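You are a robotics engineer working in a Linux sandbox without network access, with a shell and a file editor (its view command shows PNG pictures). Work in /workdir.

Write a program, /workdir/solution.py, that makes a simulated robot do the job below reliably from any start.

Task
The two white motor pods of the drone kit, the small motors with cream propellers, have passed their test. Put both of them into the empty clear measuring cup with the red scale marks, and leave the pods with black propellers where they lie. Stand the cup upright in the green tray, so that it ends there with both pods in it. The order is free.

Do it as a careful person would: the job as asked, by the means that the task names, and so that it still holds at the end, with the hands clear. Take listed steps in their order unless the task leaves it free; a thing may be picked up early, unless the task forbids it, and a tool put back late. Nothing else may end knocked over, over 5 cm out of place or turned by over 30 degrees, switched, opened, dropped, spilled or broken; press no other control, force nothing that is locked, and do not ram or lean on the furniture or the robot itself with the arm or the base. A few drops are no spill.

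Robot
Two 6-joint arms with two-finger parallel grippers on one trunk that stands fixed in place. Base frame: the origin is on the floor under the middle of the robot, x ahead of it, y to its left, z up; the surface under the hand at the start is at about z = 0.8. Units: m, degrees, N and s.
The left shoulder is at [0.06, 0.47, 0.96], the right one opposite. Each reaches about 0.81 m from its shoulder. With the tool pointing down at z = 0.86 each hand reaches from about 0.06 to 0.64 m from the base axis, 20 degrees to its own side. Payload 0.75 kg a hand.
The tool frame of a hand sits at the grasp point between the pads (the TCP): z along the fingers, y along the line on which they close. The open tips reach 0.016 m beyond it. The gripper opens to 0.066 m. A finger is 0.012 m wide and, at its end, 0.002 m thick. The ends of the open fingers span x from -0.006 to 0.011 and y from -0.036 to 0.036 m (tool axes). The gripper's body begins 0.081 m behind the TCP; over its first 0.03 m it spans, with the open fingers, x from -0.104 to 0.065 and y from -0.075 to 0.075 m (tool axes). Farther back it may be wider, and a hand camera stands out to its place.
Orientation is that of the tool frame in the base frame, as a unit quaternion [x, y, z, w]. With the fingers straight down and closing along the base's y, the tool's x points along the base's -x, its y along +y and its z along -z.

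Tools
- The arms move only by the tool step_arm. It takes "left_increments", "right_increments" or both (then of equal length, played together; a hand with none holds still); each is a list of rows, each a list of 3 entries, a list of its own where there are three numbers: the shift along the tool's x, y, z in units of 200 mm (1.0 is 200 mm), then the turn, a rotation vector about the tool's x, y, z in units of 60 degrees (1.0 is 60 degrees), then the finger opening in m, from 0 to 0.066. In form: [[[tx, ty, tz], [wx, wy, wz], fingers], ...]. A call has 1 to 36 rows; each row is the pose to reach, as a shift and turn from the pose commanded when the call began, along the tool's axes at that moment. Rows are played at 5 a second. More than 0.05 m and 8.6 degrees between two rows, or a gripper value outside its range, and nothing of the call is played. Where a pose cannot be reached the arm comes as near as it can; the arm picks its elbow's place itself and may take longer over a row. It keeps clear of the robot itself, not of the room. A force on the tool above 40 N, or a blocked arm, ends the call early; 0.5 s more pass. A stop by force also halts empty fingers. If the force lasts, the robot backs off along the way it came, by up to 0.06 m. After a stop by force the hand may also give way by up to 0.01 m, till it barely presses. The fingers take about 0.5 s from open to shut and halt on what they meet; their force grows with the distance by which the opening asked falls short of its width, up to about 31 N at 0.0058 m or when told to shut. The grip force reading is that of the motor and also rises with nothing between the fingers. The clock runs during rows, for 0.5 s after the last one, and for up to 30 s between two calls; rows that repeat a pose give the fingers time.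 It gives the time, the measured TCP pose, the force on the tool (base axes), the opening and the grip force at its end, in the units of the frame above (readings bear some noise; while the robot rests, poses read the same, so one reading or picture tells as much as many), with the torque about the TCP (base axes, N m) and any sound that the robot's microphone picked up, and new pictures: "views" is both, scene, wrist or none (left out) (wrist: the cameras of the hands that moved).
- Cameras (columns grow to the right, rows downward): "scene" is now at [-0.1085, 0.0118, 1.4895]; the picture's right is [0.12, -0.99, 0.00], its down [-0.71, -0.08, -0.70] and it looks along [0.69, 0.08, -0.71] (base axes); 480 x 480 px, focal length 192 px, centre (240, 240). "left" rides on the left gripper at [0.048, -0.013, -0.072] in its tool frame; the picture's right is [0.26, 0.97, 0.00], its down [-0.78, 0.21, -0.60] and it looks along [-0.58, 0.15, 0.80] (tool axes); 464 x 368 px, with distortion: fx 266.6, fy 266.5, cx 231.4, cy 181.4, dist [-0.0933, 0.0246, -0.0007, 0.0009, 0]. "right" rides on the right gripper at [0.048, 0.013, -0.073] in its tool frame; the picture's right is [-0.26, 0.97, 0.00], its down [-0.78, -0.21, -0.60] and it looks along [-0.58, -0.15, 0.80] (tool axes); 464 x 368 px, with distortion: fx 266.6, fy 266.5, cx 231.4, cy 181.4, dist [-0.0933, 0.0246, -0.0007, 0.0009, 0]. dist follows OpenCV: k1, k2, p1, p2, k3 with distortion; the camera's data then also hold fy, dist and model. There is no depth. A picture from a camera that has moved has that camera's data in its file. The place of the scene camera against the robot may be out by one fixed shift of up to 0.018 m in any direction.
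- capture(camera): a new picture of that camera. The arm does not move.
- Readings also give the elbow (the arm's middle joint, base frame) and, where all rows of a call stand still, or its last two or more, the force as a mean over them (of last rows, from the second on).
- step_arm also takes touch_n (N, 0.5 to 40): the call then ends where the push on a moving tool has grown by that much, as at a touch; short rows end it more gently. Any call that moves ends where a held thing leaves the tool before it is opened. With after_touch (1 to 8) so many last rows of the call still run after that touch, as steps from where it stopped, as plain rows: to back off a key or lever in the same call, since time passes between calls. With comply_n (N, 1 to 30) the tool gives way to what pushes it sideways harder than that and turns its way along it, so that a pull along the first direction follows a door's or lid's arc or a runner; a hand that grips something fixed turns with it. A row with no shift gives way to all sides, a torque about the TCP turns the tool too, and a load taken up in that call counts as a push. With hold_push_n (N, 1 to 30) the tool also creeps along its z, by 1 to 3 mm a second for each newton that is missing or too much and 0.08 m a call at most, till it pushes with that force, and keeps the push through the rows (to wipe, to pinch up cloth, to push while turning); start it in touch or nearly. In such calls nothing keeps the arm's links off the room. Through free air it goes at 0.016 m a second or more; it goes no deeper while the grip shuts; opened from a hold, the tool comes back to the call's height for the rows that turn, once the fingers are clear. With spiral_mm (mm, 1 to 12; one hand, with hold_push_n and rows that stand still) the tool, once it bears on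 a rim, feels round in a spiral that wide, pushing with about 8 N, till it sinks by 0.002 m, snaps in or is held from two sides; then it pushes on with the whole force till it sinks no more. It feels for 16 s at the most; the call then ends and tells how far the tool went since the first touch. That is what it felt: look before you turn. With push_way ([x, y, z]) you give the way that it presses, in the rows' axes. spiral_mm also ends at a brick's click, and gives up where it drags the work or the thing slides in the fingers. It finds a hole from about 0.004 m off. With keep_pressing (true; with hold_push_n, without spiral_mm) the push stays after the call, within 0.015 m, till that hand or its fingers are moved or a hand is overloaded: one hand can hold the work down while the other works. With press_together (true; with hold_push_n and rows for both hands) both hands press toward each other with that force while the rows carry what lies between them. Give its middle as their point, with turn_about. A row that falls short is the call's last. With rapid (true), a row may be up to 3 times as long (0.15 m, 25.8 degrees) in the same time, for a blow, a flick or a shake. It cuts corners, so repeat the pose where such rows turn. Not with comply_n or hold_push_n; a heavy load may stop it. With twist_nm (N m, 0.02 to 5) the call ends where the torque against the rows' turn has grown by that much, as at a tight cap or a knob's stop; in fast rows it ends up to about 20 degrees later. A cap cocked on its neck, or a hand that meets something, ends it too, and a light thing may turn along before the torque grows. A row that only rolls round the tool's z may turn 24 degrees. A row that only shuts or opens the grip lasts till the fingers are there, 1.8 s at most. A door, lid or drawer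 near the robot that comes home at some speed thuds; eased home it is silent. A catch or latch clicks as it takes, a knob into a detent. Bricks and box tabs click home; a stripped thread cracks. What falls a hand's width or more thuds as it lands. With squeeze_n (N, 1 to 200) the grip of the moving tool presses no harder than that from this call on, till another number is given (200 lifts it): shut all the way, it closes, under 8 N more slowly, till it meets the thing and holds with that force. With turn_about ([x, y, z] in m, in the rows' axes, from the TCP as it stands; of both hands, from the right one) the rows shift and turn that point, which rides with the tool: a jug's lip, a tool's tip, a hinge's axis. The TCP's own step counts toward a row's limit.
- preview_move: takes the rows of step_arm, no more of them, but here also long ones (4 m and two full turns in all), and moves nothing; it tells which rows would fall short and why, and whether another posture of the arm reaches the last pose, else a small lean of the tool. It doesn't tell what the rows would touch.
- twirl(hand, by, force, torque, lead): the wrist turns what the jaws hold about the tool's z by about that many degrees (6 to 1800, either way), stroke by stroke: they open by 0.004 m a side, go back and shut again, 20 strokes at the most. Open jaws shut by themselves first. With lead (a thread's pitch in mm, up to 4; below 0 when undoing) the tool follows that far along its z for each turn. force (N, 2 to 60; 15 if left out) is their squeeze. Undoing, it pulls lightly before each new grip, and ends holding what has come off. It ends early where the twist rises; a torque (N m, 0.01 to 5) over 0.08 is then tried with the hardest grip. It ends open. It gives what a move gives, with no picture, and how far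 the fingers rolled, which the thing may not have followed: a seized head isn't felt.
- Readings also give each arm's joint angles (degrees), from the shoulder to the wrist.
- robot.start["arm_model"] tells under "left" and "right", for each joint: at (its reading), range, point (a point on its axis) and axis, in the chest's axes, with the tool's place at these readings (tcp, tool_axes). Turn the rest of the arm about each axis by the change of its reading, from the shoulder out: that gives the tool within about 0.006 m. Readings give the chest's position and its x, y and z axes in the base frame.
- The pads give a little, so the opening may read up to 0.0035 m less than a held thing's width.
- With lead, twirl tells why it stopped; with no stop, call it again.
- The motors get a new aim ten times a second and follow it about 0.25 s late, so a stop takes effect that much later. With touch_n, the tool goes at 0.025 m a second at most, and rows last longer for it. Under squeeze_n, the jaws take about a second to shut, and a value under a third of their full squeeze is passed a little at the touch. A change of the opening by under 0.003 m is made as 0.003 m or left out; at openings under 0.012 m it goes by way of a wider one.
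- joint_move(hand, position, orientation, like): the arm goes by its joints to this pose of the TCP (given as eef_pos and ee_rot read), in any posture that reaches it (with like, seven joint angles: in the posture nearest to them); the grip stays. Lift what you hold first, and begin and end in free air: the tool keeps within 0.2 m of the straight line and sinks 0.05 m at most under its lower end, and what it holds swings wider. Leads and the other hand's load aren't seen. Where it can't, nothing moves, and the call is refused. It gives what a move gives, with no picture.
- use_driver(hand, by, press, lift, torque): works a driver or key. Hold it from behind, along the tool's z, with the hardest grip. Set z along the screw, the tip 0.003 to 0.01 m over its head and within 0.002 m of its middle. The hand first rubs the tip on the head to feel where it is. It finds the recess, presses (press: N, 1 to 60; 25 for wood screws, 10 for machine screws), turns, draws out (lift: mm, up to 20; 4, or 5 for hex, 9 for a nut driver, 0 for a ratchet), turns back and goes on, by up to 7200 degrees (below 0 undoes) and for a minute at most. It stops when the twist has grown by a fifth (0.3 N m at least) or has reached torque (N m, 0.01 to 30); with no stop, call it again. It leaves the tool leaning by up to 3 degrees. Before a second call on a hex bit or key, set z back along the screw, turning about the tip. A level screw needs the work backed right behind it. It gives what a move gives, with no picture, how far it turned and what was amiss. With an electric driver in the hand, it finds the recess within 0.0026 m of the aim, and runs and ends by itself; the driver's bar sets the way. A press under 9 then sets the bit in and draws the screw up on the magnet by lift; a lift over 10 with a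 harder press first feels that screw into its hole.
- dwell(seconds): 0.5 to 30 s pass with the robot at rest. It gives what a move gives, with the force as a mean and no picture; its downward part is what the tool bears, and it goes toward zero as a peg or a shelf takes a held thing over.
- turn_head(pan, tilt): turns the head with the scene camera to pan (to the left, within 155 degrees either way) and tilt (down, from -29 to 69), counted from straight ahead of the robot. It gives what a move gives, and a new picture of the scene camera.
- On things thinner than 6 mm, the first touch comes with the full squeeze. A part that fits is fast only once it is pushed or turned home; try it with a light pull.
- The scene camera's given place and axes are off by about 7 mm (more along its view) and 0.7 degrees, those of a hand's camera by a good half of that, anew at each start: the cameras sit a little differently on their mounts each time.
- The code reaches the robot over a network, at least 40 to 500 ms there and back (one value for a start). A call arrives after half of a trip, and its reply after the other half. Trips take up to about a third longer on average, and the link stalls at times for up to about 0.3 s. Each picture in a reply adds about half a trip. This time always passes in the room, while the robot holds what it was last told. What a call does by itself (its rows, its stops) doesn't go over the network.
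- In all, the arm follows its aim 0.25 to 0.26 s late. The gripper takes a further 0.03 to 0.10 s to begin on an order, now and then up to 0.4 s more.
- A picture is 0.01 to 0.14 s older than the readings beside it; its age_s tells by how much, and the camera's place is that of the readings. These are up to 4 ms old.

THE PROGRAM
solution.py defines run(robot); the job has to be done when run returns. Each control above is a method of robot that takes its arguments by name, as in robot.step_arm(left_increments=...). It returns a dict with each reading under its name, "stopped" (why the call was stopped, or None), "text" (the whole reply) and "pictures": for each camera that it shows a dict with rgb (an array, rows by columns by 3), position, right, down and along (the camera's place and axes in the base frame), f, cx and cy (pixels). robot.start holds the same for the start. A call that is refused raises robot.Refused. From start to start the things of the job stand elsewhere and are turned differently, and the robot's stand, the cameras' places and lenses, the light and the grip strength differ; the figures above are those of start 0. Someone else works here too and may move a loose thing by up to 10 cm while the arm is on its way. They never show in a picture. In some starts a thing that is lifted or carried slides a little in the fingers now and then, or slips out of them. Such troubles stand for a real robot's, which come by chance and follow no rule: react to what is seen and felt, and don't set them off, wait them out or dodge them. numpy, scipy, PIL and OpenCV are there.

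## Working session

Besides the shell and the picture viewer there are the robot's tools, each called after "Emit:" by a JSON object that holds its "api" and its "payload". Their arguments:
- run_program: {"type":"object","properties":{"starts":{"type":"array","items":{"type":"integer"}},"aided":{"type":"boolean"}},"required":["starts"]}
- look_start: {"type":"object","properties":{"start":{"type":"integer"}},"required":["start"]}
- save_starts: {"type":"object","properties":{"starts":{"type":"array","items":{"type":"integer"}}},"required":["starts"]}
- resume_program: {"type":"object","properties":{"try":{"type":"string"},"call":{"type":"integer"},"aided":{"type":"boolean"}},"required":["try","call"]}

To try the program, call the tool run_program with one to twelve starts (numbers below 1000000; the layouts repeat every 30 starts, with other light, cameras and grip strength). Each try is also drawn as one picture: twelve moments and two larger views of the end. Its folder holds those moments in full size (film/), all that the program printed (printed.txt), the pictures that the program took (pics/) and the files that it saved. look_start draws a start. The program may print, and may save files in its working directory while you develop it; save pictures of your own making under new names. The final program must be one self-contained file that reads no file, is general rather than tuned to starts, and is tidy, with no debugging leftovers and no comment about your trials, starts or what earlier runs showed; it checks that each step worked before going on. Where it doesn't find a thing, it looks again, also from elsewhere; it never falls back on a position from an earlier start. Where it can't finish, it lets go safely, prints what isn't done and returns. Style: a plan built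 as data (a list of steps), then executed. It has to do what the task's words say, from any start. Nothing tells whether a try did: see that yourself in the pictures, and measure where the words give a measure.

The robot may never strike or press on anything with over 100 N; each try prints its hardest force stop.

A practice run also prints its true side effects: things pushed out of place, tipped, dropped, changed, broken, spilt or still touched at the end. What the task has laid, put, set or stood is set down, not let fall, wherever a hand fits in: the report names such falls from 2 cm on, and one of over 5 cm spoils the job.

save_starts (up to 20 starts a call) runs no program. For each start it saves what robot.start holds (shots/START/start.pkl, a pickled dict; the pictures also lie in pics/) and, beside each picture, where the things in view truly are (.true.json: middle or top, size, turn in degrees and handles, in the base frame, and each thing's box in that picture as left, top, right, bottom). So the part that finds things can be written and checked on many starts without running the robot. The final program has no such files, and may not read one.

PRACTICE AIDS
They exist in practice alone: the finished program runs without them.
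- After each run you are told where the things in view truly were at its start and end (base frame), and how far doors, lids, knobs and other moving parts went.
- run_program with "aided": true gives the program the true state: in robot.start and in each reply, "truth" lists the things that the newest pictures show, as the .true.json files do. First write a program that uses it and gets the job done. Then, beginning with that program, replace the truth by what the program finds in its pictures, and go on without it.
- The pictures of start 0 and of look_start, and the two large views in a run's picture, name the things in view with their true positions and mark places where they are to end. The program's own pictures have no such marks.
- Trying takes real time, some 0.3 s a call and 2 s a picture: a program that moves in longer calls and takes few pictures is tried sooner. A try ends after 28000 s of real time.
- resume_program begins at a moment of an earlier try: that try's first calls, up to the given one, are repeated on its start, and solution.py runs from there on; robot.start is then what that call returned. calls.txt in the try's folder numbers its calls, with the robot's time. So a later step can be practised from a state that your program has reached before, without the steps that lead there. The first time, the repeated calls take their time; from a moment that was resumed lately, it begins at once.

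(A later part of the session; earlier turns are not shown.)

View /tmp/a.png

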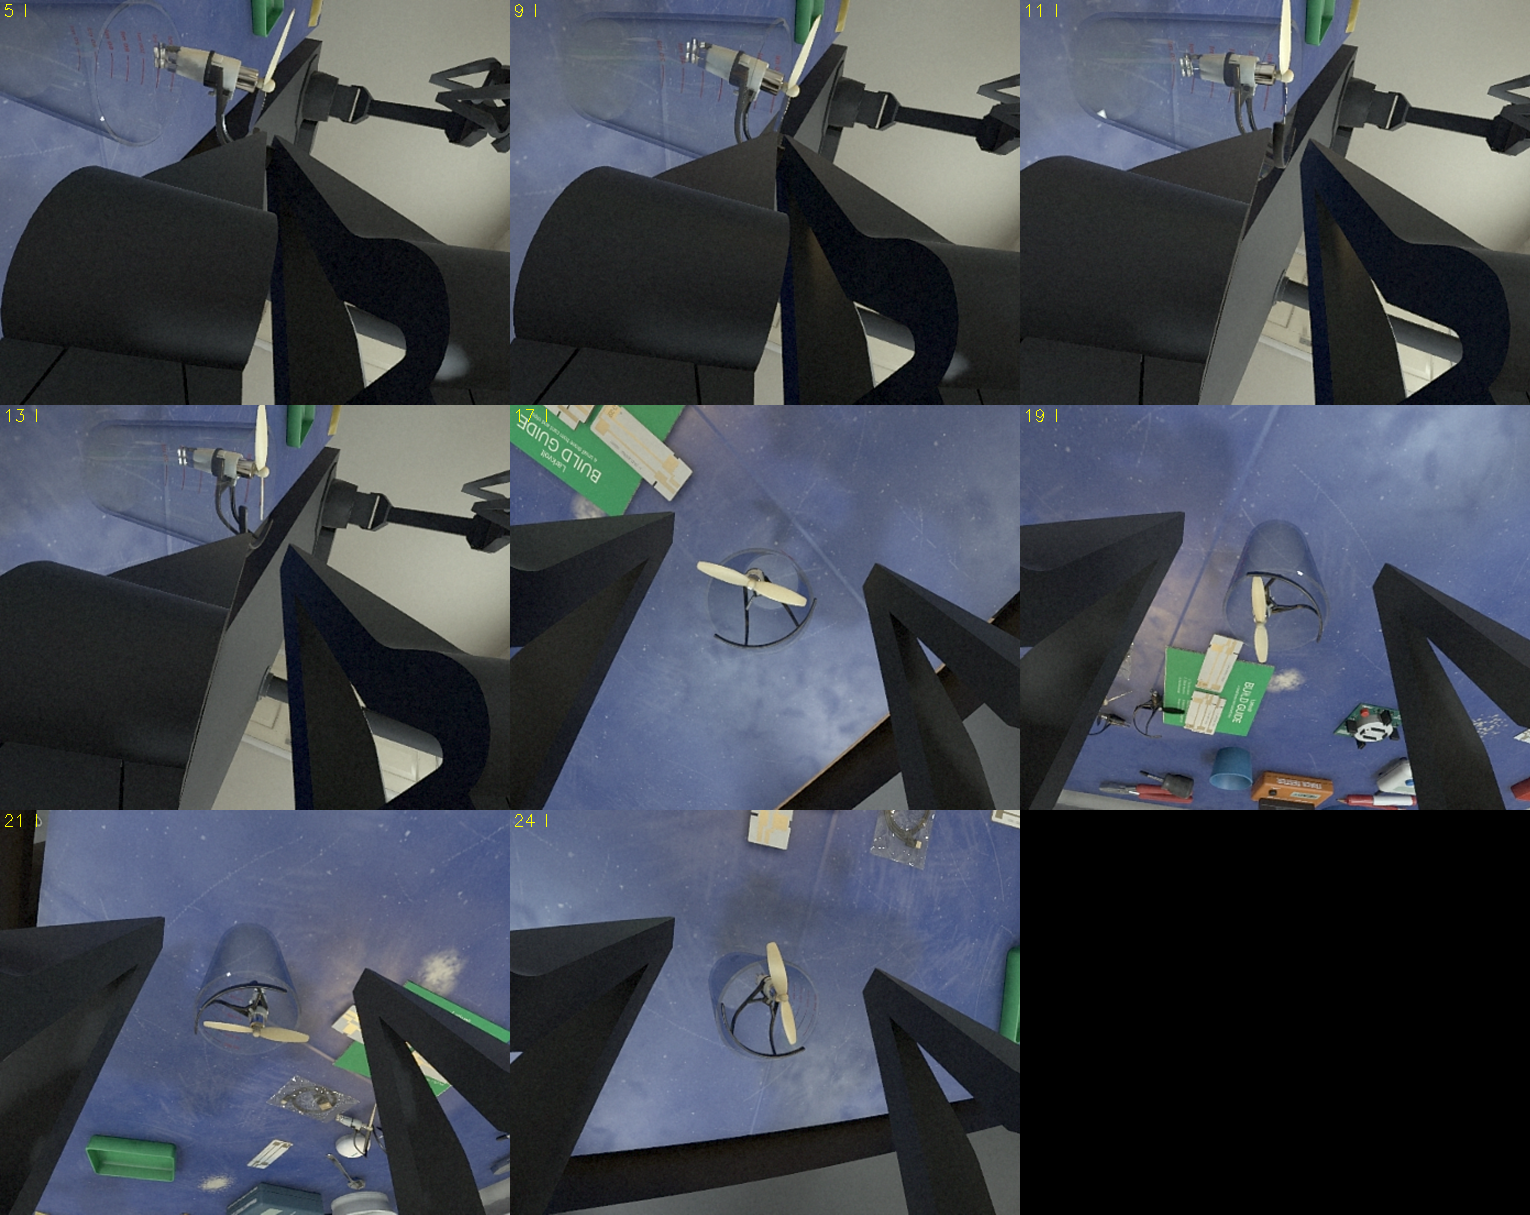

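```bash
cd /workdir; ls; ls src dev runs; wc -l src/*.py dev/*.py
```

```text
dev
pics
runs
shots
solution.py
src
start0
dev:
007_start4_ba.pkl
007_start7_ba.pkl
ba0.py
ba1.py
data.py
e2.py
e3.py
e4.py
e5.py
e6.py
e7.py
fitk.py
g1.py
geo.py
kin.py
lib0.py
lib1.py
mk.sh
mod.py
p1.py
p2.py
podA.pkl
podfit.py
podfit2.py
podgeo.py
podposes7.pkl
sh.py
sim.py
sim2.py
sim3.py
sim4.py
t1.py
t2.py
tr.py
tri.py
v1.py
v2.py
v3.py
v4.py
v5.py
v6.py
v7.py
x7.py
xlib.py

runs:
002_start1
004_start6
005_start7
006_start7
007_start4
007_start7
008_start7
009_start7
010_start7
011_start7
012_start7

src:
a_geometry.py
b_cameras.py
c_arms.py
c_hand.py
d_cup.py
   98 src/a_geometry.py
  254 src/b_cameras.py
  113 src/c_arms.py
   10 src/c_hand.py
   46 src/d_cup.py
   61 dev/ba0.py
   29 dev/ba1.py
   20 dev/data.py
   42 dev/e2.py
   18 dev/e3.py
   14 dev/e4.py
   27 dev/e5.py
   12 dev/e6.py
    8 dev/e7.py
   32 dev/fitk.py
   19 dev/g1.py
   18 dev/geo.py
   24 dev/kin.py
   32 dev/lib0.py
   46 dev/lib1.py
    8 dev/mod.py
    7 dev/p1.py
   24 dev/p2.py
   18 dev/podfit.py
   50 dev/podfit2.py
   29 dev/podgeo.py
    7 dev/sh.py
   53 dev/sim.py
   22 dev/sim2.py
   18 dev/sim3.py
   19 dev/sim4.py
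   11 dev/t1.py
    5 dev/t2.py
   19 dev/tr.py
   23 dev/tri.py
    8 dev/v1.py
   10 dev/v2.py
   20 dev/v3.py
   29 dev/v4.py
   20 dev/v5.py
   15 dev/v6.py
   14 dev/v7.py
   60 dev/x7.py
   25 dev/xlib.py
 1437 total
```

```bash
cd /workdir; cat src/a_geometry.py src/b_cameras.py
```

```text
import cv2
import numpy as np
from scipy import ndimage
from scipy.optimize import least_squares, minimize
from scipy.sparse import coo_matrix
from scipy.spatial import cKDTree
from scipy.spatial.transform import Rotation

TABLE = 0.8
UP = np.array([0.0, 0.0, 1.0])
SHOULDER = {"left": np.array([0.06, 0.47, 0.96]), "right": np.array([0.06, -0.47, 0.96])}
MIRROR = {"left": -1.0, "right": 1.0}
ELBOW_OFFSET, UPPER_ARM, FOREARM, HAND = 0.05955, 0.3, 0.3, 0.19973
WIDE_OPEN = 0.066


class Trouble(Exception):
    """A step of the job could not be done."""


# ---------------------------------------------------------------- geometry

def unit(v):
    v = np.asarray(v, float)
    return v / np.maximum(np.linalg.norm(v, axis=-1, keepdims=True), 1e-12)


def turn(axis, degrees):
    """Rotation matrices about base axis 0, 1 or 2; degrees may be an array."""
    a = np.radians(np.asarray(degrees, float))
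    i, j = (axis + 1) % 3, (axis + 2) % 3
    m = np.zeros(a.shape + (3, 3))
    m[..., axis, axis] = 1.0
    m[..., i, i] = m[..., j, j] = np.cos(a)
    m[..., j, i] = np.sin(a)
    m[..., i, j] = -np.sin(a)
    return m


def spin(vector):
    return Rotation.from_rotvec(vector).as_matrix()


def spin_of(matrix):
    return Rotation.from_matrix(matrix).as_rotvec()


def angle_between(a, b):
    return np.degrees(np.arccos(np.clip((np.sum(a * b, axis=(-1, -2)) - 1) / 2, -1, 1)))


def flipped(m):
    return np.swapaxes(m, -1, -2)


def tool_axes(azimuth, tilt, roll=0.0):
    """Fingers down, leaning by tilt toward azimuth, then rolled about their own axis."""
    return turn(2, azimuth) @ turn(1, 180.0 - np.asarray(tilt, float)) @ turn(2, roll)


def bearing(side, point):
    d = np.asarray(point)[:2] - SHOULDER[side][:2]
    return np.degrees(np.arctan2(d[1], d[0]))


def forward(side, q):
    """Tool place and axes for six joint angles (degrees)."""
    q, s = np.asarray(q, float), MIRROR[side]
    axes = turn(2, s * q[..., 0]) @ turn(1, q[..., 1])
    place = SHOULDER[side] + axes @ np.array([ELBOW_OFFSET, 0.0, UPPER_ARM])
    axes = axes @ turn(1, q[..., 2])
    place = place + axes[..., 2] * FOREARM
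    axes = axes @ turn(2, s * q[..., 3]) @ turn(1, q[..., 4]) @ turn(2, s * q[..., 5])
    return place + axes[..., 2] * HAND, axes


def inverse(side, place, axes):
    """Joint angles for a tool pose; out of reach the elbow comes out straight."""
    s = MIRROR[side]
    w = place - axes[..., 2] * HAND - SHOULDER[side]
    upper, lean = np.hypot(ELBOW_OFFSET, UPPER_ARM), np.arctan2(ELBOW_OFFSET, UPPER_ARM)
    waist, out = np.degrees(np.arctan2(w[..., 1], w[..., 0])), np.hypot(w[..., 0], w[..., 1])
    bend = np.arccos(np.clip((out ** 2 + w[..., 2] ** 2 - upper ** 2 - FOREARM ** 2) / (2 * upper * FOREARM), -1, 1))
    shoulder = np.arctan2(out, w[..., 2]) - np.arctan2(FOREARM * np.sin(bend), upper + FOREARM * np.cos(bend)) - lean
    shoulder, elbow = np.degrees(shoulder), np.degrees(bend + lean)
    m = flipped(turn(2, waist) @ turn(1, shoulder + elbow)) @ axes
    wrist = np.degrees([np.arctan2(m[..., 1, 2], m[..., 0, 2]), np.arccos(np.clip(m[..., 2, 2], -1, 1)),
                        np.arctan2(m[..., 2, 1], -m[..., 2, 0])])
    return np.stack([s * waist, shoulder, elbow, s * wrist[0], wrist[1], s * wrist[2]], -1)


JOINT_LOW = np.array([-120.0, -60.0, 12.0, -150.0, 4.0, -173.0])
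JOINT_HIGH = np.array([120.0, 70.0, 170.0, 150.0, 124.0, 173.0])


def joint_room(q):
    """Degrees left to the nearest joint limit or singular posture."""
    return np.minimum(q - JOINT_LOW, JOINT_HIGH - q).min(-1)


# ---------------------------------------------------------------- cameras

def camera_axes(picture):
    u, _, vt = np.linalg.svd(np.stack([picture["right"], picture["down"], picture["along"]], 1))
    return u @ vt


class View:
    """One picture with its lens and its best known pose."""

    def __init__(self, picture):
        self.rgb = np.ascontiguousarray(picture["rgb"][..., :3]).astype(np.uint8)
        self.focal = np.array([picture["f"], picture.get("fy", picture["f"])], float)
        self.centre = np.array([picture["cx"], picture["cy"]], float)
        self.dist = np.array(picture.get("dist", np.zeros(5)), float)
        self.place, self.axes = np.array(picture["position"], float), camera_axes(picture)
        self.free = np.ones(self.rgb.shape[:2], np.uint8)

    def pixels(self, local):
        depth = np.maximum(local[..., 2], 2e-3)
        x, y = local[..., 0] / depth, local[..., 1] / depth
        k1, k2, p1, p2 = self.dist[:4]
        r2 = np.minimum(x * x + y * y, 2.2)
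        gain = 1 + r2 * (k1 + r2 * k2)
        bent = np.stack([x * gain + 2 * p1 * x * y + p2 * (r2 + 2 * x * x),
                         y * gain + p1 * (r2 + 2 * y * y) + 2 * p2 * x * y], -1)
        return bent * self.focal + self.centre

    def project(self, points):
        return self.pixels((points - self.place) @ self.axes)

    def local_rays(self, uv):
        lens = np.array([[self.focal[0], 0, self.centre[0]], [0, self.focal[1], self.centre[1]], [0, 0, 1]])
        flat = cv2.undistortPointsIter(np.asarray(uv, float).reshape(-1, 1, 2), lens, self.dist, None, None,
                                       (3, 20, 1e-9)).reshape(-1, 2)
        return np.c_[flat, np.ones(len(flat))]

    def on_plane(self, uv, height=TABLE):
        rays = self.local_rays(uv) @ self.axes.T
        return self.place + rays * ((self.place[2] - height) / np.maximum(-rays[:, 2:], 1e-3))

    def sees(self, uv):
        """Whether these pixels are in the picture and not hidden by the fingers."""
        rows, columns = self.free.shape
        u, v = np.rint(uv[..., 0]).astype(int), np.rint(uv[..., 1]).astype(int)
        inside = (u >= 1) & (v >= 1) & (u < columns - 1) & (v < rows - 1)
        return inside & (self.free[np.clip(v, 0, rows - 1), np.clip(u, 0, columns - 1)] > 0)


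def sample(image, uv):
    """Bilinear lookup at any array of pixels."""
    flat = np.asarray(uv, np.float32).reshape(-1, 2)
    padded = np.zeros((-(-len(flat) // 1024) * 1024, 2), np.float32)
    padded[:len(flat)] = flat
    out = cv2.remap(image, padded.reshape(-1, 1024, 2), None, cv2.INTER_LINEAR, borderMode=cv2.BORDER_REPLICATE)
    return out.reshape((-1,) + image.shape[2:])[:len(flat)].reshape(uv.shape[:-1] + image.shape[2:])


def table_grid(middle, half, step, height=TABLE):
    g = np.arange(-half, half + step / 2, step)
    x, y = np.meshgrid(middle[0] - g, middle[1] - g, indexing="ij")
    return np.stack([x, y, np.full_like(x, height)], -1)


def table_features(view):
    """Small marks on the table, described as seen from straight above."""
    rise = view.place[2] - TABLE
    step = float(np.clip(rise / 270, 0.0006, 0.0012))
    ahead = view.axes[:2, 2] / max(-view.axes[2, 2], 0.7)
    grid = table_grid(view.place[:2] + 0.5 * rise * ahead, min(1.5 * rise, 0.42), step)
    uv = view.project(grid)
    offset = grid - view.place
    distance = np.linalg.norm(offset, axis=-1)
    usable = view.sees(uv) & (rise > 0.45 * distance) & (offset @ view.axes[:, 2] > 0.3 * distance)
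    flat = cv2.remap(view.rgb, uv.astype(np.float32), None, cv2.INTER_CUBIC, borderMode=cv2.BORDER_REPLICATE)
    grey = cv2.cvtColor(flat, cv2.COLOR_RGB2GRAY)
    sift = cv2.SIFT_create(nfeatures=1800, contrastThreshold=0.01)
    found = sift.detect(grey, cv2.erode(usable.astype(np.uint8), np.ones((11, 11))))
    found = list({(round(k.pt[0]), round(k.pt[1])): k for k in found if k.size < 14}.values())
    if len(found) < 10:
        return None
    for k in found:
        k.angle = 0
    found, looks = sift.compute(grey, found)
    at = np.array([k.pt for k in found]) - 0.25
    spots = grid[0, 0] - step * np.c_[at[:, 1], at[:, 0], np.zeros(len(at))]
    around = sample(cv2.medianBlur(flat, 11), at).astype(float)
    on_mat = around[:, 2] > 1.05 * around[:, :2].max(1)
    return view.local_rays(view.project(spots)), looks, on_mat


class Eye:
    """A hand camera that learns its mount and the arm's joint offsets from what it sees."""

    SPREAD = np.r_[0.7, 0.7, 0.7, 3.0, 3.0, 3.0, [0.003] * 3, np.radians([0.3] * 3), np.radians([0.3] * 2), 0.002]
    WOBBLE = np.r_[[0.0004] * 3, np.radians([0.08] * 3)]

    def __init__(self, side, start):
        self.side = side
        model, picture = start["arm_model"][side], start["pictures"][side]
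        place, axes = forward(side, np.delete(model["at"], 2))
        self.mount_place = axes.T @ (np.array(picture["position"]) - place)
        self.mount_axes = axes.T @ camera_axes(picture)
        self.errors = np.zeros(len(self.SPREAD))
        self.views, self.keys, self.pairs = [], [], []

    def mount(self, errors=None):
        errors = self.errors if errors is None else errors
        return self.mount_place + errors[6:9], spin(errors[9:12]) @ self.mount_axes

    def tool_pose(self, q, errors=None):
        """Where the tool truly is when the joints read q."""
        errors = self.errors if errors is None else errors
        place, axes = forward(self.side, q + errors[:6])
        lean = spin([errors[12], errors[13], 0.0])
        return (place - SHOULDER[self.side]) @ lean.T + SHOULDER[self.side] + errors[14] * UP, lean @ axes

    def joints_for(self, place, axes):
        """The joint readings at which the tool truly has this pose."""
        lean = spin([self.errors[12], self.errors[13], 0.0])
        place = (place - self.errors[14] * UP - SHOULDER[self.side]) @ lean + SHOULDER[self.side]
        return inverse(self.side, place, lean.T @ axes) - self.errors[:6]

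    def camera_pose(self, q, errors=None):
        place, axes = self.tool_pose(q, errors)
        offset, mount = self.mount(errors)
        return place + axes @ offset, axes @ mount

    def add(self, picture, opening, q=None, learn=True):
        view = View(picture)
        if q is None:
            axes = view.axes @ self.mount_axes.T
            q = inverse(self.side, view.place - axes @ self.mount_place, axes)
        view.q, view.opening, view.correction = q, opening, np.zeros(6)
        view.place, view.axes = self.camera_pose(q)
        self.mask_fingers(view)
        self.views.append(view)
        if learn:
            self.link(view)
        return view

    def mask_fingers(self, view):
        offset, mount = self.mount()
        for corners in finger_corners(view.opening):
            for a, b in zip(corners, corners[1:]):
                ring = np.concatenate([a, b])
                dense = (ring[:, None] + (ring[None] - ring[:, None])[None] * np.linspace(0, 1, 6)[:, None, None, None])
                local = (dense.reshape(-1, 3) - offset) @ mount
                local = local[local[:, 2] > 0.004]
                if len(local) > 2:
                    uv = np.clip(view.pixels(local), -3000, 3000)
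                    cv2.fillConvexPoly(view.free, cv2.convexHull(np.rint(uv).astype(np.int32)), 0)

    def link(self, view):
        """Match the view's table marks with those of the most helpful earlier views."""
        view.marks = table_features(view)
        if view.marks is None:
            return
        here = self.spots(view)
        near = sorted(self.keys, key=lambda k: np.linalg.norm(np.median(self.spots(k), 0) - np.median(here, 0)))
        for other in near[:7]:
            there = self.spots(other)
            a, b = view.marks[1], other.marks[1]
            cost = (a * a).sum(1)[:, None] + (b * b).sum(1) - 2 * a @ b.T
            apart = (here * here).sum(1)[:, None] + (there * there).sum(1) - 2 * here @ there.T
            cost[apart > (0.06 if len(self.pairs) < 10 else 0.025) ** 2] = 1e9
            two = np.argpartition(cost, 1, axis=1)[:, :2]
            best, second = np.take_along_axis(cost, two, 1).T
            i = np.flatnonzero((best < 0.6 * second) & (best < 320 ** 2))
            if len(i) < 12:
                continue
            _, agree = cv2.findHomography(here[i, :2], there[two[i, 0], :2], cv2.RANSAC, 0.0025)
            if agree is None or agree.sum() < 12:
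                continue
            i = i[agree[:, 0] > 0]
            i = i[np.linspace(0, len(i) - 1, min(len(i), 90)).astype(int)]
            j = two[i, 0]
            self.pairs.append((len(self.keys), self.keys.index(other), view.marks[0][i], other.marks[0][j],
                               view.marks[2][i] & other.marks[2][j]))
        self.keys.append(view)

    @staticmethod
    def spots(view):
        rays = view.marks[0] @ view.axes.T
        return view.place + rays * ((view.place[2] - TABLE) / -rays[:, 2:])

    def calibrate(self):
        """Choose the errors, and a small correction for each view, with which matched marks fall together."""
        if not self.pairs:
            return
        q = np.array([k.q for k in self.keys])
        ends = [np.concatenate([np.full(len(p[2]), p[n]) for p in self.pairs]) for n in (0, 1)]
        rays = [np.concatenate([p[n] for p in self.pairs]) for n in (2, 3)]
        on_mat = np.concatenate([p[4] for p in self.pairs])
        share = np.concatenate([np.full(len(p[2]), min(1.0, 15.0 / len(p[2]))) for p in self.pairs])

        def landing(places, axes, end):
            ray = np.einsum("nij,nj->ni", axes[ends[end]], rays[end])
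            slope, rise = ray[:, :2] / np.maximum(-ray[:, 2:], 0.05), places[ends[end], 2:] - TABLE
            return places[ends[end], :2] + slope * rise, slope, rise[:, 0] * np.sqrt(1 + (slope ** 2).sum(1))

        def misfit(a, b):
            gap, parallax = a[0] - b[0], a[1] - b[1]
            way, lever = unit(parallax), np.linalg.norm(parallax, axis=1)
            noise = 0.00005 + 0.0006 * (a[2] + b[2])
            along = (gap * way).sum(1) - np.where(on_mat, 0.0, 0.002) * lever
            return np.r_[(gap[:, 0] * way[:, 1] - gap[:, 1] * way[:, 0]) / noise,
                         along / np.hypot(noise, lever * np.where(on_mat, 0.0002, 0.02))]

        def shifted(pose, by):
            return pose[0] + by[..., :3], spin(by[..., 3:]) @ pose[1]

        errors, own = self.errors.copy(), np.array([k.correction for k in self.keys])
        rows = np.arange(2 * len(share))
        for width in (30, 10, 4, 2, 1.5, 1.5) if len(self.keys) < 6 else (6, 2, 1.5):
            modelled = self.camera_pose(q, errors)
            pose = shifted(modelled, own)
            a, b = landing(*pose, 0), landing(*pose, 1)
            r = misfit(a, b)
            weight = np.tile(share, 2) / (1 + (r / width) ** 2)
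            slope = 0
            for n, nudge in enumerate(np.eye(6) * 1e-6):
                near = shifted(pose, nudge)
                for end, changed in enumerate((misfit(landing(*near, 0), b), misfit(a, landing(*near, 1)))):
                    slope = slope + coo_matrix(((changed - r) * 1e6, (rows, 6 * np.tile(ends[end], 2) + n)),
                                               shape=(len(r), own.size)).tocsr()
            chain = []
            for nudge in np.diag(self.SPREAD * 1e-3):
                near = self.camera_pose(q, errors + nudge)
                chain.append(np.c_[near[0] - modelled[0], spin_of(near[1] @ flipped(modelled[1]))].ravel() * 1e3)
            chain = np.c_[np.array(chain).T, np.diag(np.tile(self.WOBBLE, len(q)))]
            normal = chain.T @ (slope.T @ slope.multiply(weight[:, None])).toarray() @ chain
            scaled = np.r_[errors / self.SPREAD, (own / self.WOBBLE).ravel()]
            scaled -= np.linalg.solve(normal + np.eye(len(scaled)), chain.T @ (slope.T @ (weight * r)) + scaled)
            errors, own = scaled[:len(errors)] * self.SPREAD, scaled[len(errors):].reshape(-1, 6) * self.WOBBLE
        self.errors, self.scatter = errors, float(np.median(np.abs(r)))
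        for view, correction in zip(self.keys, own):
            view.correction = correction
        for view in self.views:
            view.place, view.axes = shifted(self.camera_pose(view.q), view.correction)


# Cross-sections of a finger: distance back from the tip, half width, inner and outer face.
FINGER = np.array([[0.0, 0.006, 0.0, 0.002], [0.048, 0.0235, 0.003, 0.021],
                   [0.052, 0.025, 0.003, 0.0255], [0.067, 0.031, 0.004, 0.026], [0.097, 0.022, 0.006, 0.027]])
TIP = 0.016


def finger_corners(opening):
    """For each finger and cross-section the four corners, in the tool frame."""
    return np.array([[[[sx * half, side * (opening / 2 + face), TIP - back] for sx in (-1, 1) for face in (inner, outer)]
                      for back, half, inner, outer in FINGER] for side in (-1, 1)])
```

```bash
cd /workdir; cat src/c_arms.py src/c_hand.py src/d_cup.py
```

```text
# ---------------------------------------------------------------- arms

def joint_play(q):
    """How far each soft joint rests from its aim after moving up (first row) or down (second row)."""
    upper, fore = np.sin(np.radians([q[1] + 11.2, q[1] + q[2]]))
    return np.array([[-0.17, -1.1 + 0.4 * upper + 1.25 * fore, -0.15, -0.2, -0.25, -0.29],
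                     [0.17, -0.1 + 1.55 * upper + 1.85 * fore, 1.0, 0.15, 0.3, 0.25]])


def between(start, end, shares):
    """Poses on the straight way from one pose to another."""
    shares = np.asarray(shares, float)[:, None]
    return start[0] + shares * (end[0] - start[0]), spin(shares * spin_of(end[1] @ start[1].T)) @ start[1]


class Arm:
    """One arm with its gripper and camera; poses are true poses as far as the camera has learned them."""

    def __init__(self, robot, side):
        self.robot, self.side, self.eye = robot, side, Eye(side, robot.start)
        self.take(robot.start)
        self.aim, self.opening = None, min(self.width, WIDE_OPEN)
        self.way, self.learned = np.zeros(6, int), np.zeros((2, 6))

    def take(self, reply):
        axes = Rotation.from_quat(reply[self.side + "_ee_rot"]).as_matrix()
        self.q = inverse(self.side, np.array(reply[self.side + "_eef_pos"]), axes)
        self.width, self.squeeze = reply[self.side + "_grip_width"], reply[self.side + "_finger_force"]
        self.stopped = reply.get("stopped")

    @property
    def pose(self):
        return self.eye.tool_pose(self.q)

    def anchor(self):
        """Command the present posture outright, so that later rows start from a known aim."""
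        aim = self.q - joint_play(self.q).mean(0)
        place, axes = forward(self.side, aim)
        self.take(self.robot.joint_move(hand=self.side, position=place.tolist(), like=np.insert(aim, 2, 0).tolist(),
                                        orientation=Rotation.from_matrix(axes).as_quat().tolist()))
        self.aim = aim

    def send(self, aims, **options):
        """Play joint aims as rows of step_arm; False if a call was stopped."""
        dense = [self.aim]
        for aim in aims:
            a, b = forward(self.side, dense[-1]), forward(self.side, aim)
            parts = int(max(np.linalg.norm(b[0] - a[0]) / 0.04, angle_between(a[1], b[1]) / 7.0)) + 1
            dense.extend(np.linspace(dense[-1], aim, parts + 1)[1:])
        for first in range(0, len(dense) - 1, 22):
            places, axes = forward(self.side, np.array(dense[first:first + 23]))
            shifts = (places[1:] - places[0]) @ axes[0] / 0.2
            turns = np.degrees(spin_of(axes[0].T @ axes[1:])) / 60
            rows = [[s.tolist(), t.tolist(), float(self.opening)] for s, t in zip(shifts, turns)]
            self.take(self.robot.step_arm(**{self.side + "_increments": rows}, **options))
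            self.aim = dense[first + len(rows)]
            if self.stopped:
                self.aim = self.q
                return False
        return True

    def follow(self, path, free=True, **options):
        """Move through joint readings, aiming past the play of each joint."""
        if self.aim is None:
            self.anchor()
        aims, at, aim, moved = [], self.q, self.aim, np.zeros(6, bool)
        for q in path:
            moves = np.abs(q - at) > 0.05
            self.way = np.where(moves, q < at, self.way).astype(int)
            past = (joint_play(q) + self.learned)[self.way, np.arange(6)]
            if not aims:
                aims.append(np.where(moves, at - past, aim))
            at, aim, moved = np.where(moves, q, at), np.where(moves, q - past, aim), moved | moves
            aims.append(aim)
        if not self.send(aims + [aim] * 2, **options):
            return False
        if free:
            self.learned[self.way, np.arange(6)] += np.where(moved, 0.8 * (self.q - at), 0.0)
            self.learned = np.clip(self.learned, -0.7, 0.7)
        return True

    def swing(self, q, step=0.035):
        """Go to these joint readings, all joints in step."""
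        places, _ = forward(self.side, np.linspace(self.q, q, 9))
        length = np.linalg.norm(np.diff(places, axis=0), axis=1).sum()
        rows = int(max(length / step, np.abs(q - self.q).max() / (170 * step))) + 1
        return self.follow(np.linspace(self.q, q, rows + 1)[1:])

    def slide(self, pose, step=0.01, free=True, **options):
        """Go to a pose in a straight line."""
        here = self.pose
        rows = int(max(np.linalg.norm(pose[0] - here[0]) / step, angle_between(pose[1], here[1]) / (300 * step))) + 1
        return self.follow(self.eye.joints_for(*between(here, pose, np.arange(1, rows + 1) / rows)), free, **options)

    def settle(self, pose, within=0.0008, tries=4):
        """Take out what the soft joints have left of a move."""
        for _ in range(tries):
            here = self.pose
            if np.linalg.norm(pose[0] - here[0]) < within and angle_between(pose[1], here[1]) < 1.0:
                break
            self.slide(pose)

    def grip(self, opening, rows=4, **options):
        self.opening = float(np.clip(opening, 0.0, WIDE_OPEN))
        if self.aim is None:
            self.anchor()
        return self.send([self.aim] * rows, **options)

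    def look(self, learn=True):
        picture = self.robot.capture(camera=self.side)["pictures"][self.side]
        return self.eye.add(picture, self.width, learn=learn)


def hand_clearance(local, opening):
    """Rough distance from the gripper of points given in the tool frame (below zero: inside)."""
    x, y, back = local[..., 0], np.abs(local[..., 1]) - opening / 2, TIP - local[..., 2]
    half, inner, outer = (np.interp(back, FINGER[:, 0], FINGER[:, n]) for n in (1, 2, 3))
    gaps = np.stack([-back, 0.94 * (np.abs(x) - half), np.maximum(inner - y, 0.92 * (y - outer))])
    fingers = np.linalg.norm(np.maximum(gaps, 0), axis=0) + np.minimum(gaps.max(0), 0)
    body = np.maximum(np.maximum(0.085 - back, np.abs(local[..., 1]) - 0.075), np.abs(x + 0.02) - 0.085)
    return np.minimum(fingers, body)


# ---------------------------------------------------------------- the cup

CUP_HEIGHT, CUP_FOOT, CUP_RIM, CUP_WALL = 0.08, 0.0238, 0.029, 0.001


def cup_radius(height):
    return CUP_FOOT + (CUP_RIM - CUP_FOOT) * height / CUP_HEIGHT


def cup_edges(view, spots, floor, reach, count):
    """For cups at these spots: how well the darker inside of their sides and near foot shows, and how much is in view."""
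    if not hasattr(view, "light"):
        view.light = cv2.GaussianBlur(np.log(view.rgb.astype(np.float32).mean(-1) + 10), (0, 0), 0.7)
    to_camera = view.place[:2] - spots
    apart = np.linalg.norm(to_camera, axis=1)[:, None]
    graze = np.arccos(np.minimum(cup_radius(view.place[2] - floor) / np.maximum(apart, 1e-6), 1.0))
    side, foot = np.linspace(0.006, 0.07, count), np.linspace(-0.85, 0.85, count)
    height = np.r_[side, side, 0 * foot]
    angle = np.arctan2(to_camera[:, 1:], to_camera[:, :1]) + graze * np.r_[np.ones(count), -np.ones(count), foot]
    margin = np.maximum(reach, 1.3 * np.hypot(apart, view.place[2] - floor - 0.04) / view.focal[0])
    ends = []
    for radius in (cup_radius(height) + margin, cup_radius(height) - margin):
        ends.append(view.project(np.stack([spots[:, :1] + radius * np.cos(angle), spots[:, 1:] + radius * np.sin(angle),
                                           floor + height + 0 * angle], -1)))
    seen = view.sees(ends[0]) & view.sees(ends[1]) & (graze > 0.7)
    step = np.tanh((sample(view.light, ends[0]) - sample(view.light, ends[1])) / 0.15)
    return (step * seen).mean(1), seen.mean(1)


def cup_score(views, spots, floor, reach, count):
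    edges, seen = np.sum([cup_edges(view, spots, floor, reach, count) for view in views], 0)
    return edges / (seen + 0.5)


def locate_cup(views, near, half, floor=TABLE):
    """The best place for the cup within a square, and how well it fits there."""
    spots = table_grid(near, half, 0.003)[..., :2].reshape(-1, 2)
    spot = spots[np.argmax(cup_score(views, spots, floor, 0.002, 6))]
    for step in (0.001, 0.0003):
        spots = table_grid(spot, 3 * step, step)[..., :2].reshape(-1, 2)
        score = cup_score(views, spots, floor, 0.0, 20)
        weight = np.maximum(score - score.max() + 0.03, 0)
        spot = weight @ spots / weight.sum()
    return np.r_[spot, floor], float(score.max())
```

```bash
cd /workdir; cat dev/xlib.py dev/x7.py dev/mk.sh dev/e7.py dev/mod.py dev/sh.py
```

```text
import pickle
LOG=[]
def PRINT(*a):
    with open('out.txt','a') as f: print(*a,file=f)
np.set_printoptions(suppress=True,linewidth=200,precision=4)
class Spy:
    def __init__(s,robot): s.r=robot; s.start=robot.start; s.Refused=robot.Refused; s.last=robot.start; s.n=0; s.truth=robot.start.get('truth',[])
    def __getattr__(s,name):
        f=getattr(s.r,name)
        def g(**kw):
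            r=f(**kw); s.n+=1; LOG.append((name,dict(r),kw))
            if 'left_eef_pos' in r: s.last=r
            if r.get('stopped'): PRINT('STOPPED',s.n,r['stopped'])
            if 'out of reach' in r.get('text','') or 'short' in r.get('text',''): PRINT('SHORT',s.n,r['text'][-300:])
            if r.get('truth'): s.truth=r['truth']
            return r
        return g
def save(): pickle.dump(LOG,open('log.pkl','wb'))
def tell(spy,names=('white','measuring cup','propeller')):
    for t in spy.truth:
        if any(n in t['name'] for n in names): PRINT('   ',{k:v for k,v in t.items() if k in('name','centre','size','yaw','tilt','axis','now','foot_top_z')})
def rep(tag,arm,pose=None):
    h=arm.pose; r=arm.robot.last
    PRINT(arm.robot.n,tag,h[0],'' if pose is None else ('err',((h[0]-pose[0])*1000).round(1),round(float(angle_between(h[1],pose[1])),1)),'w',arm.width,arm.squeeze,'F',r[arm.side+'_ft_force'],'q',arm.q.round(0))
BASE= {'arm_model': {'left': {'at': [32.67, 5.91, 0.0, 81.48, -0.05, 93.33, 32.59]}, 'right': {'at': [62.13, 29.18, 0.0, 47.01, -0.04, 104.66, 62.02]}}, 'pictures': {'left': {'position': [0.3385, 0.2473, 1.1395], 'right': [-0.2556, 0.9668, 0.0096], 'down': [0.7812, 0.2008, 0.5911], 'along': [0.5695, 0.1586, -0.8065]}, 'right': {'position': [0.2404, -0.0261, 1.1366], 'right': [0.2546, 0.967, -0.0142], 'down': [0.7792, -0.1963, 0.5953], 'along': [0.5728, -0.1626, -0.8034]}}}
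ERR=np.array( [-0.00039, -0.29574, 0.14159, -0.51127, -1.68407, -3.65586, -0.00428, -0.00198, 0.00299, -0.00491, -0.00619, 0.0011, -0.0014, 0.00972, 0.00077] )
PODS=[(np.array(p),spin(r)) for p,r in [([0.5917, 0.1247, 0.8199], [-1.1075, 0.4472, -1.1098]), ([0.6475, 0.189, 0.8027], [-1.5449, -0.679, -0.6599]), ([0.6075, 0.1858, 0.8042], [-1.791, 0.4016, -1.585]), ([0.6528, 0.1056, 0.8035], [0.6978, -1.7991, 1.5735])] ]
def pod_balls():
    a=np.radians(np.linspace(-55.5,55.5,23)); arc=np.concatenate([np.c_[34*np.cos(a),34*np.sin(a),z+0*a,0.75+0*a] for z in (1.6,3.5)])
    t=np.linspace(0,1,12)[:,None]
    st=(1-t)**3*np.array([1,4.2,-19.6])+3*t*(1-t)**2*np.array([8.3,8.9,-17.2])+3*t*t*(1-t)*np.array([26.8,14.5,-18.2])+t**3*np.array([30,15.4,2.3])
    st=np.c_[st,np.ones(12)]
    z=np.array([-39,-36,-32,-28,-24,-20,-16,-11,-7,-1.5]); body=np.c_[0*z,0*z,z,[3.6,4,4.5,5.2,5.8,5.6,5.4,3.6,3.6,2.4]]
    return np.r_[arc,st,st*[1,-1,1,1],body]
def prop_balls(a):
    r=np.array([-28.5,-22,-15,-8,8,15,22,28.5]); return np.c_[r*np.cos(a),r*np.sin(a),-1.5+0*r,[2,2,2,1.5,1.5,2,2,2]]
def setup(robot):
    spy=Spy(robot); spy.start=dict(robot.start); spy.start.update(BASE)
    L,R=Arm(spy,'left'),Arm(spy,'right'); L.eye.errors=ERR.copy(); return spy,L,R
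def goto(arm,p,R,step=0.035):
    q=arm.eye.joints_for(np.array(p,float),R)
    if joint_room(q)<0: PRINT('no room',q); raise Trouble('room')
    arm.swing(q,step)
def camera_at(arm,target,az,tilt,dist,roll=0):
    R=tool_axes(az,tilt,roll); o,m=arm.eye.mount(); return np.array(target)-R@(o+m[:,2]*dist),R
def place_pod(L,held,down,cup,low,yaws=np.arange(0,360,5.)):
    """tool pose with the pod's lowest point at height low over the cup's foot"""
    B=pod_balls()/1000; down=unit(down); e1=unit(np.cross(down,[.3,.5,.81])); M=np.array([e1,np.cross(-down,e1),-down])
    P=B[:,:3]@M.T; c=minimize(lambda c:(np.linalg.norm(P[:,:2]-c,axis=1)+B[:,3]-0.065*P[:,2]).max(),[0,0],method='Nelder-Mead',options=dict(xatol=1e-5,fatol=1e-6,initial_simplex=[[0,0],[.01,0],[0,.01]])).x
    best=None
    for yaw in yaws:
        Y=turn(2,yaw); Rp=Y@M; pp=cup+Y@np.r_[-c,low-(P[:,2]-B[:,3]).min()]
        Rt=Rp@held[1].T; pt=pp-Rt@held[0]; q=L.eye.joints_for(pt,Rt); s=min(joint_room(q),30)-0.3*abs(q[3])
        if best is None or s>best[0]: best=(s,pt,Rt,yaw,q)
    return best[1:]
def down_axes(pol,az):
    d=np.array([np.sin(np.radians(pol))*np.cos(np.radians(az)),np.sin(np.radians(pol))*np.sin(np.radians(az)),-np.cos(np.radians(pol))])
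    return spin(unit(np.cross(d,-UP)+1e-12)*np.radians(pol))
def pinch(L,pod,phi,theta=48,depth=0.005,squeeze=200):
    p,R=pod; z=R@[np.cos(np.radians(phi)),np.sin(np.radians(phi)),0]; y=R[:,2]; Rt=np.stack([np.cross(y,z),y,z],1)
    if (Rt[:,0]@UP)>0: Rt=Rt@turn(2,180)
    g=p+R@[.034*np.cos(np.radians(theta)),-.034*np.sin(np.radians(theta)),.0026]; pt=g+z*(depth-TIP)
    L.opening=0.016; spy=L.robot
    goto(L,pt-z*0.03+[0,0,0.07],Rt); L.slide((pt-z*0.025,Rt)); L.settle((pt-z*0.025,Rt)); L.look(False)
    L.slide((pt-z*0.008,Rt),0.005); L.slide((pt,Rt),0.004); L.settle((pt,Rt)); rep('at',L,(pt,Rt)); L.look(False)
    L.grip(0,8,squeeze_n=squeeze); rep('shut',L); L.look(False); tell(spy,('white','propeller','black'))
    h=L.pose; held=(h[1].T@(p-h[0]),h[1].T@R); PRINT('held',held[0].round(5).tolist(),spin_of(held[1]).round(5).tolist())
    L.slide((h[0]+[0,0,0.015],h[1]),0.004); L.slide((h[0]+[-0.03,0,0.1],h[1])); rep('up',L); L.look(False); tell(spy)
    return held
def hang(L,held,cup,yaw,lean,lowaz,hub):
    Y=turn(2,yaw); Rp=Y@down_axes(lean,lowaz); pp=cup+Y@np.array(hub)/1000; Rt=Rp@held[1].T; return pp-Rt@held[0],Rt
def insert(L,held,cup,yaw,lean,lowaz,hub):
    spy=L.robot; pt,Rt=hang(L,held,cup,yaw,lean,lowaz,hub); PRINT('insert',pt,Rt[:,2],L.eye.joints_for(pt,Rt))
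    goto(L,pt+[0,0,0.07],Rt,0.02); L.slide((pt+[0,0,0.05],Rt)); L.settle((pt+[0,0,0.05],Rt)); L.look(False); tell(spy)
    for up in (0.025,0.008,0):
        L.slide((pt+[0,0,up],Rt),0.004); rep('low',L,(pt+[0,0,up],Rt))
    L.look(False); tell(spy)
    L.grip(0.012,5); L.look(False); tell(spy); L.slide((pt-Rt[:,2]*0.025,Rt),0.004); L.look(False); tell(spy)
    L.slide((pt-Rt[:,2]*0.04+[0,0,0.09],Rt))
def inspect(L,cup):
    b=bearing('left',cup); L.opening=0.066
    for roll in (-150,-40,40,150):
        goto(L,*camera_at(L,cup+[0,0,.07],b,25 if abs(roll)>90 else 0,0.17,roll)); L.look(False)
    tell(L.robot)
#!/bin/sh
cd /workdir/dev; cat ../src/[a-y]_*.py xlib.py "$@" > ../solution.py
def run(robot):
    spy,L,R=setup(robot)
    try:
        L.aim=np.array([31.438270926216667, 29.575396922069338, 72.0397445857373, -21.536386227282456, 44.74255751329366, 47.109241387106344]); L.opening=0.0
        held=(np.array([0.01869, -0.00353, 0.04083]),spin([-0.21723, 2.11089, 2.11267])); cup=np.array([0.3572,0.2513,0.8])
        for y in range(100,360,20): PRINT(y,L.eye.joints_for(*hang(L,held,cup,y,22,80,[-10.5,-2.5,82])).round(0))
        insert(L,held,cup,160,22,80,[-10.5,-2.5,82]); inspect(L,cup); PRINT('resume here',spy.n,L.aim.tolist())
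    finally: save()
import glob,sys,pickle,time
sys.path.insert(0,'/workdir/dev')
for _f in sorted(glob.glob('/workdir/src/[a-z]_*.py')): exec(compile(open(_f).read(),_f,'exec'))
from data import sheet,load,plot
np.set_printoptions(suppress=True,linewidth=200,precision=4)
def start_of(n): return pickle.load(open(f'/workdir/shots/{n}/start.pkl','rb'))
def q_of(r,side='left'): return inverse(side,np.array(r[side+'_eef_pos']),Rotation.from_quat(r[side+'_ee_rot']).as_matrix())
def show_err(e): return 'dq %s mount %s %s base %s %s'%(e[:6].round(2),(e[6:9]*1000).round(1),np.degrees(e[9:12]).round(2),np.degrees(e[12:14]).round(2),(e[14:]*1000).round(1))
from mod import *
L=pickle.load(open(f'../runs/{sys.argv[1]}/log.pkl','rb'))
P=[(i+1,c,p['rgb']) for i,e in enumerate(L) for c,p in (e[1].get('pictures') or {}).items() if c!='scene']
sel=eval(sys.argv[2]) if len(sys.argv)>2 else slice(None)
P=P[sel] if isinstance(sel,slice) else [P[k] for k in sel]
cols=int(sys.argv[3]) if len(sys.argv)>3 else 4
sheet([p[2] for p in P],cols,label=[f'{p[0]} {p[1][0]}' for p in P],gamma=0.75,scale=float(sys.argv[4]) if len(sys.argv)>4 else 0.85)
```

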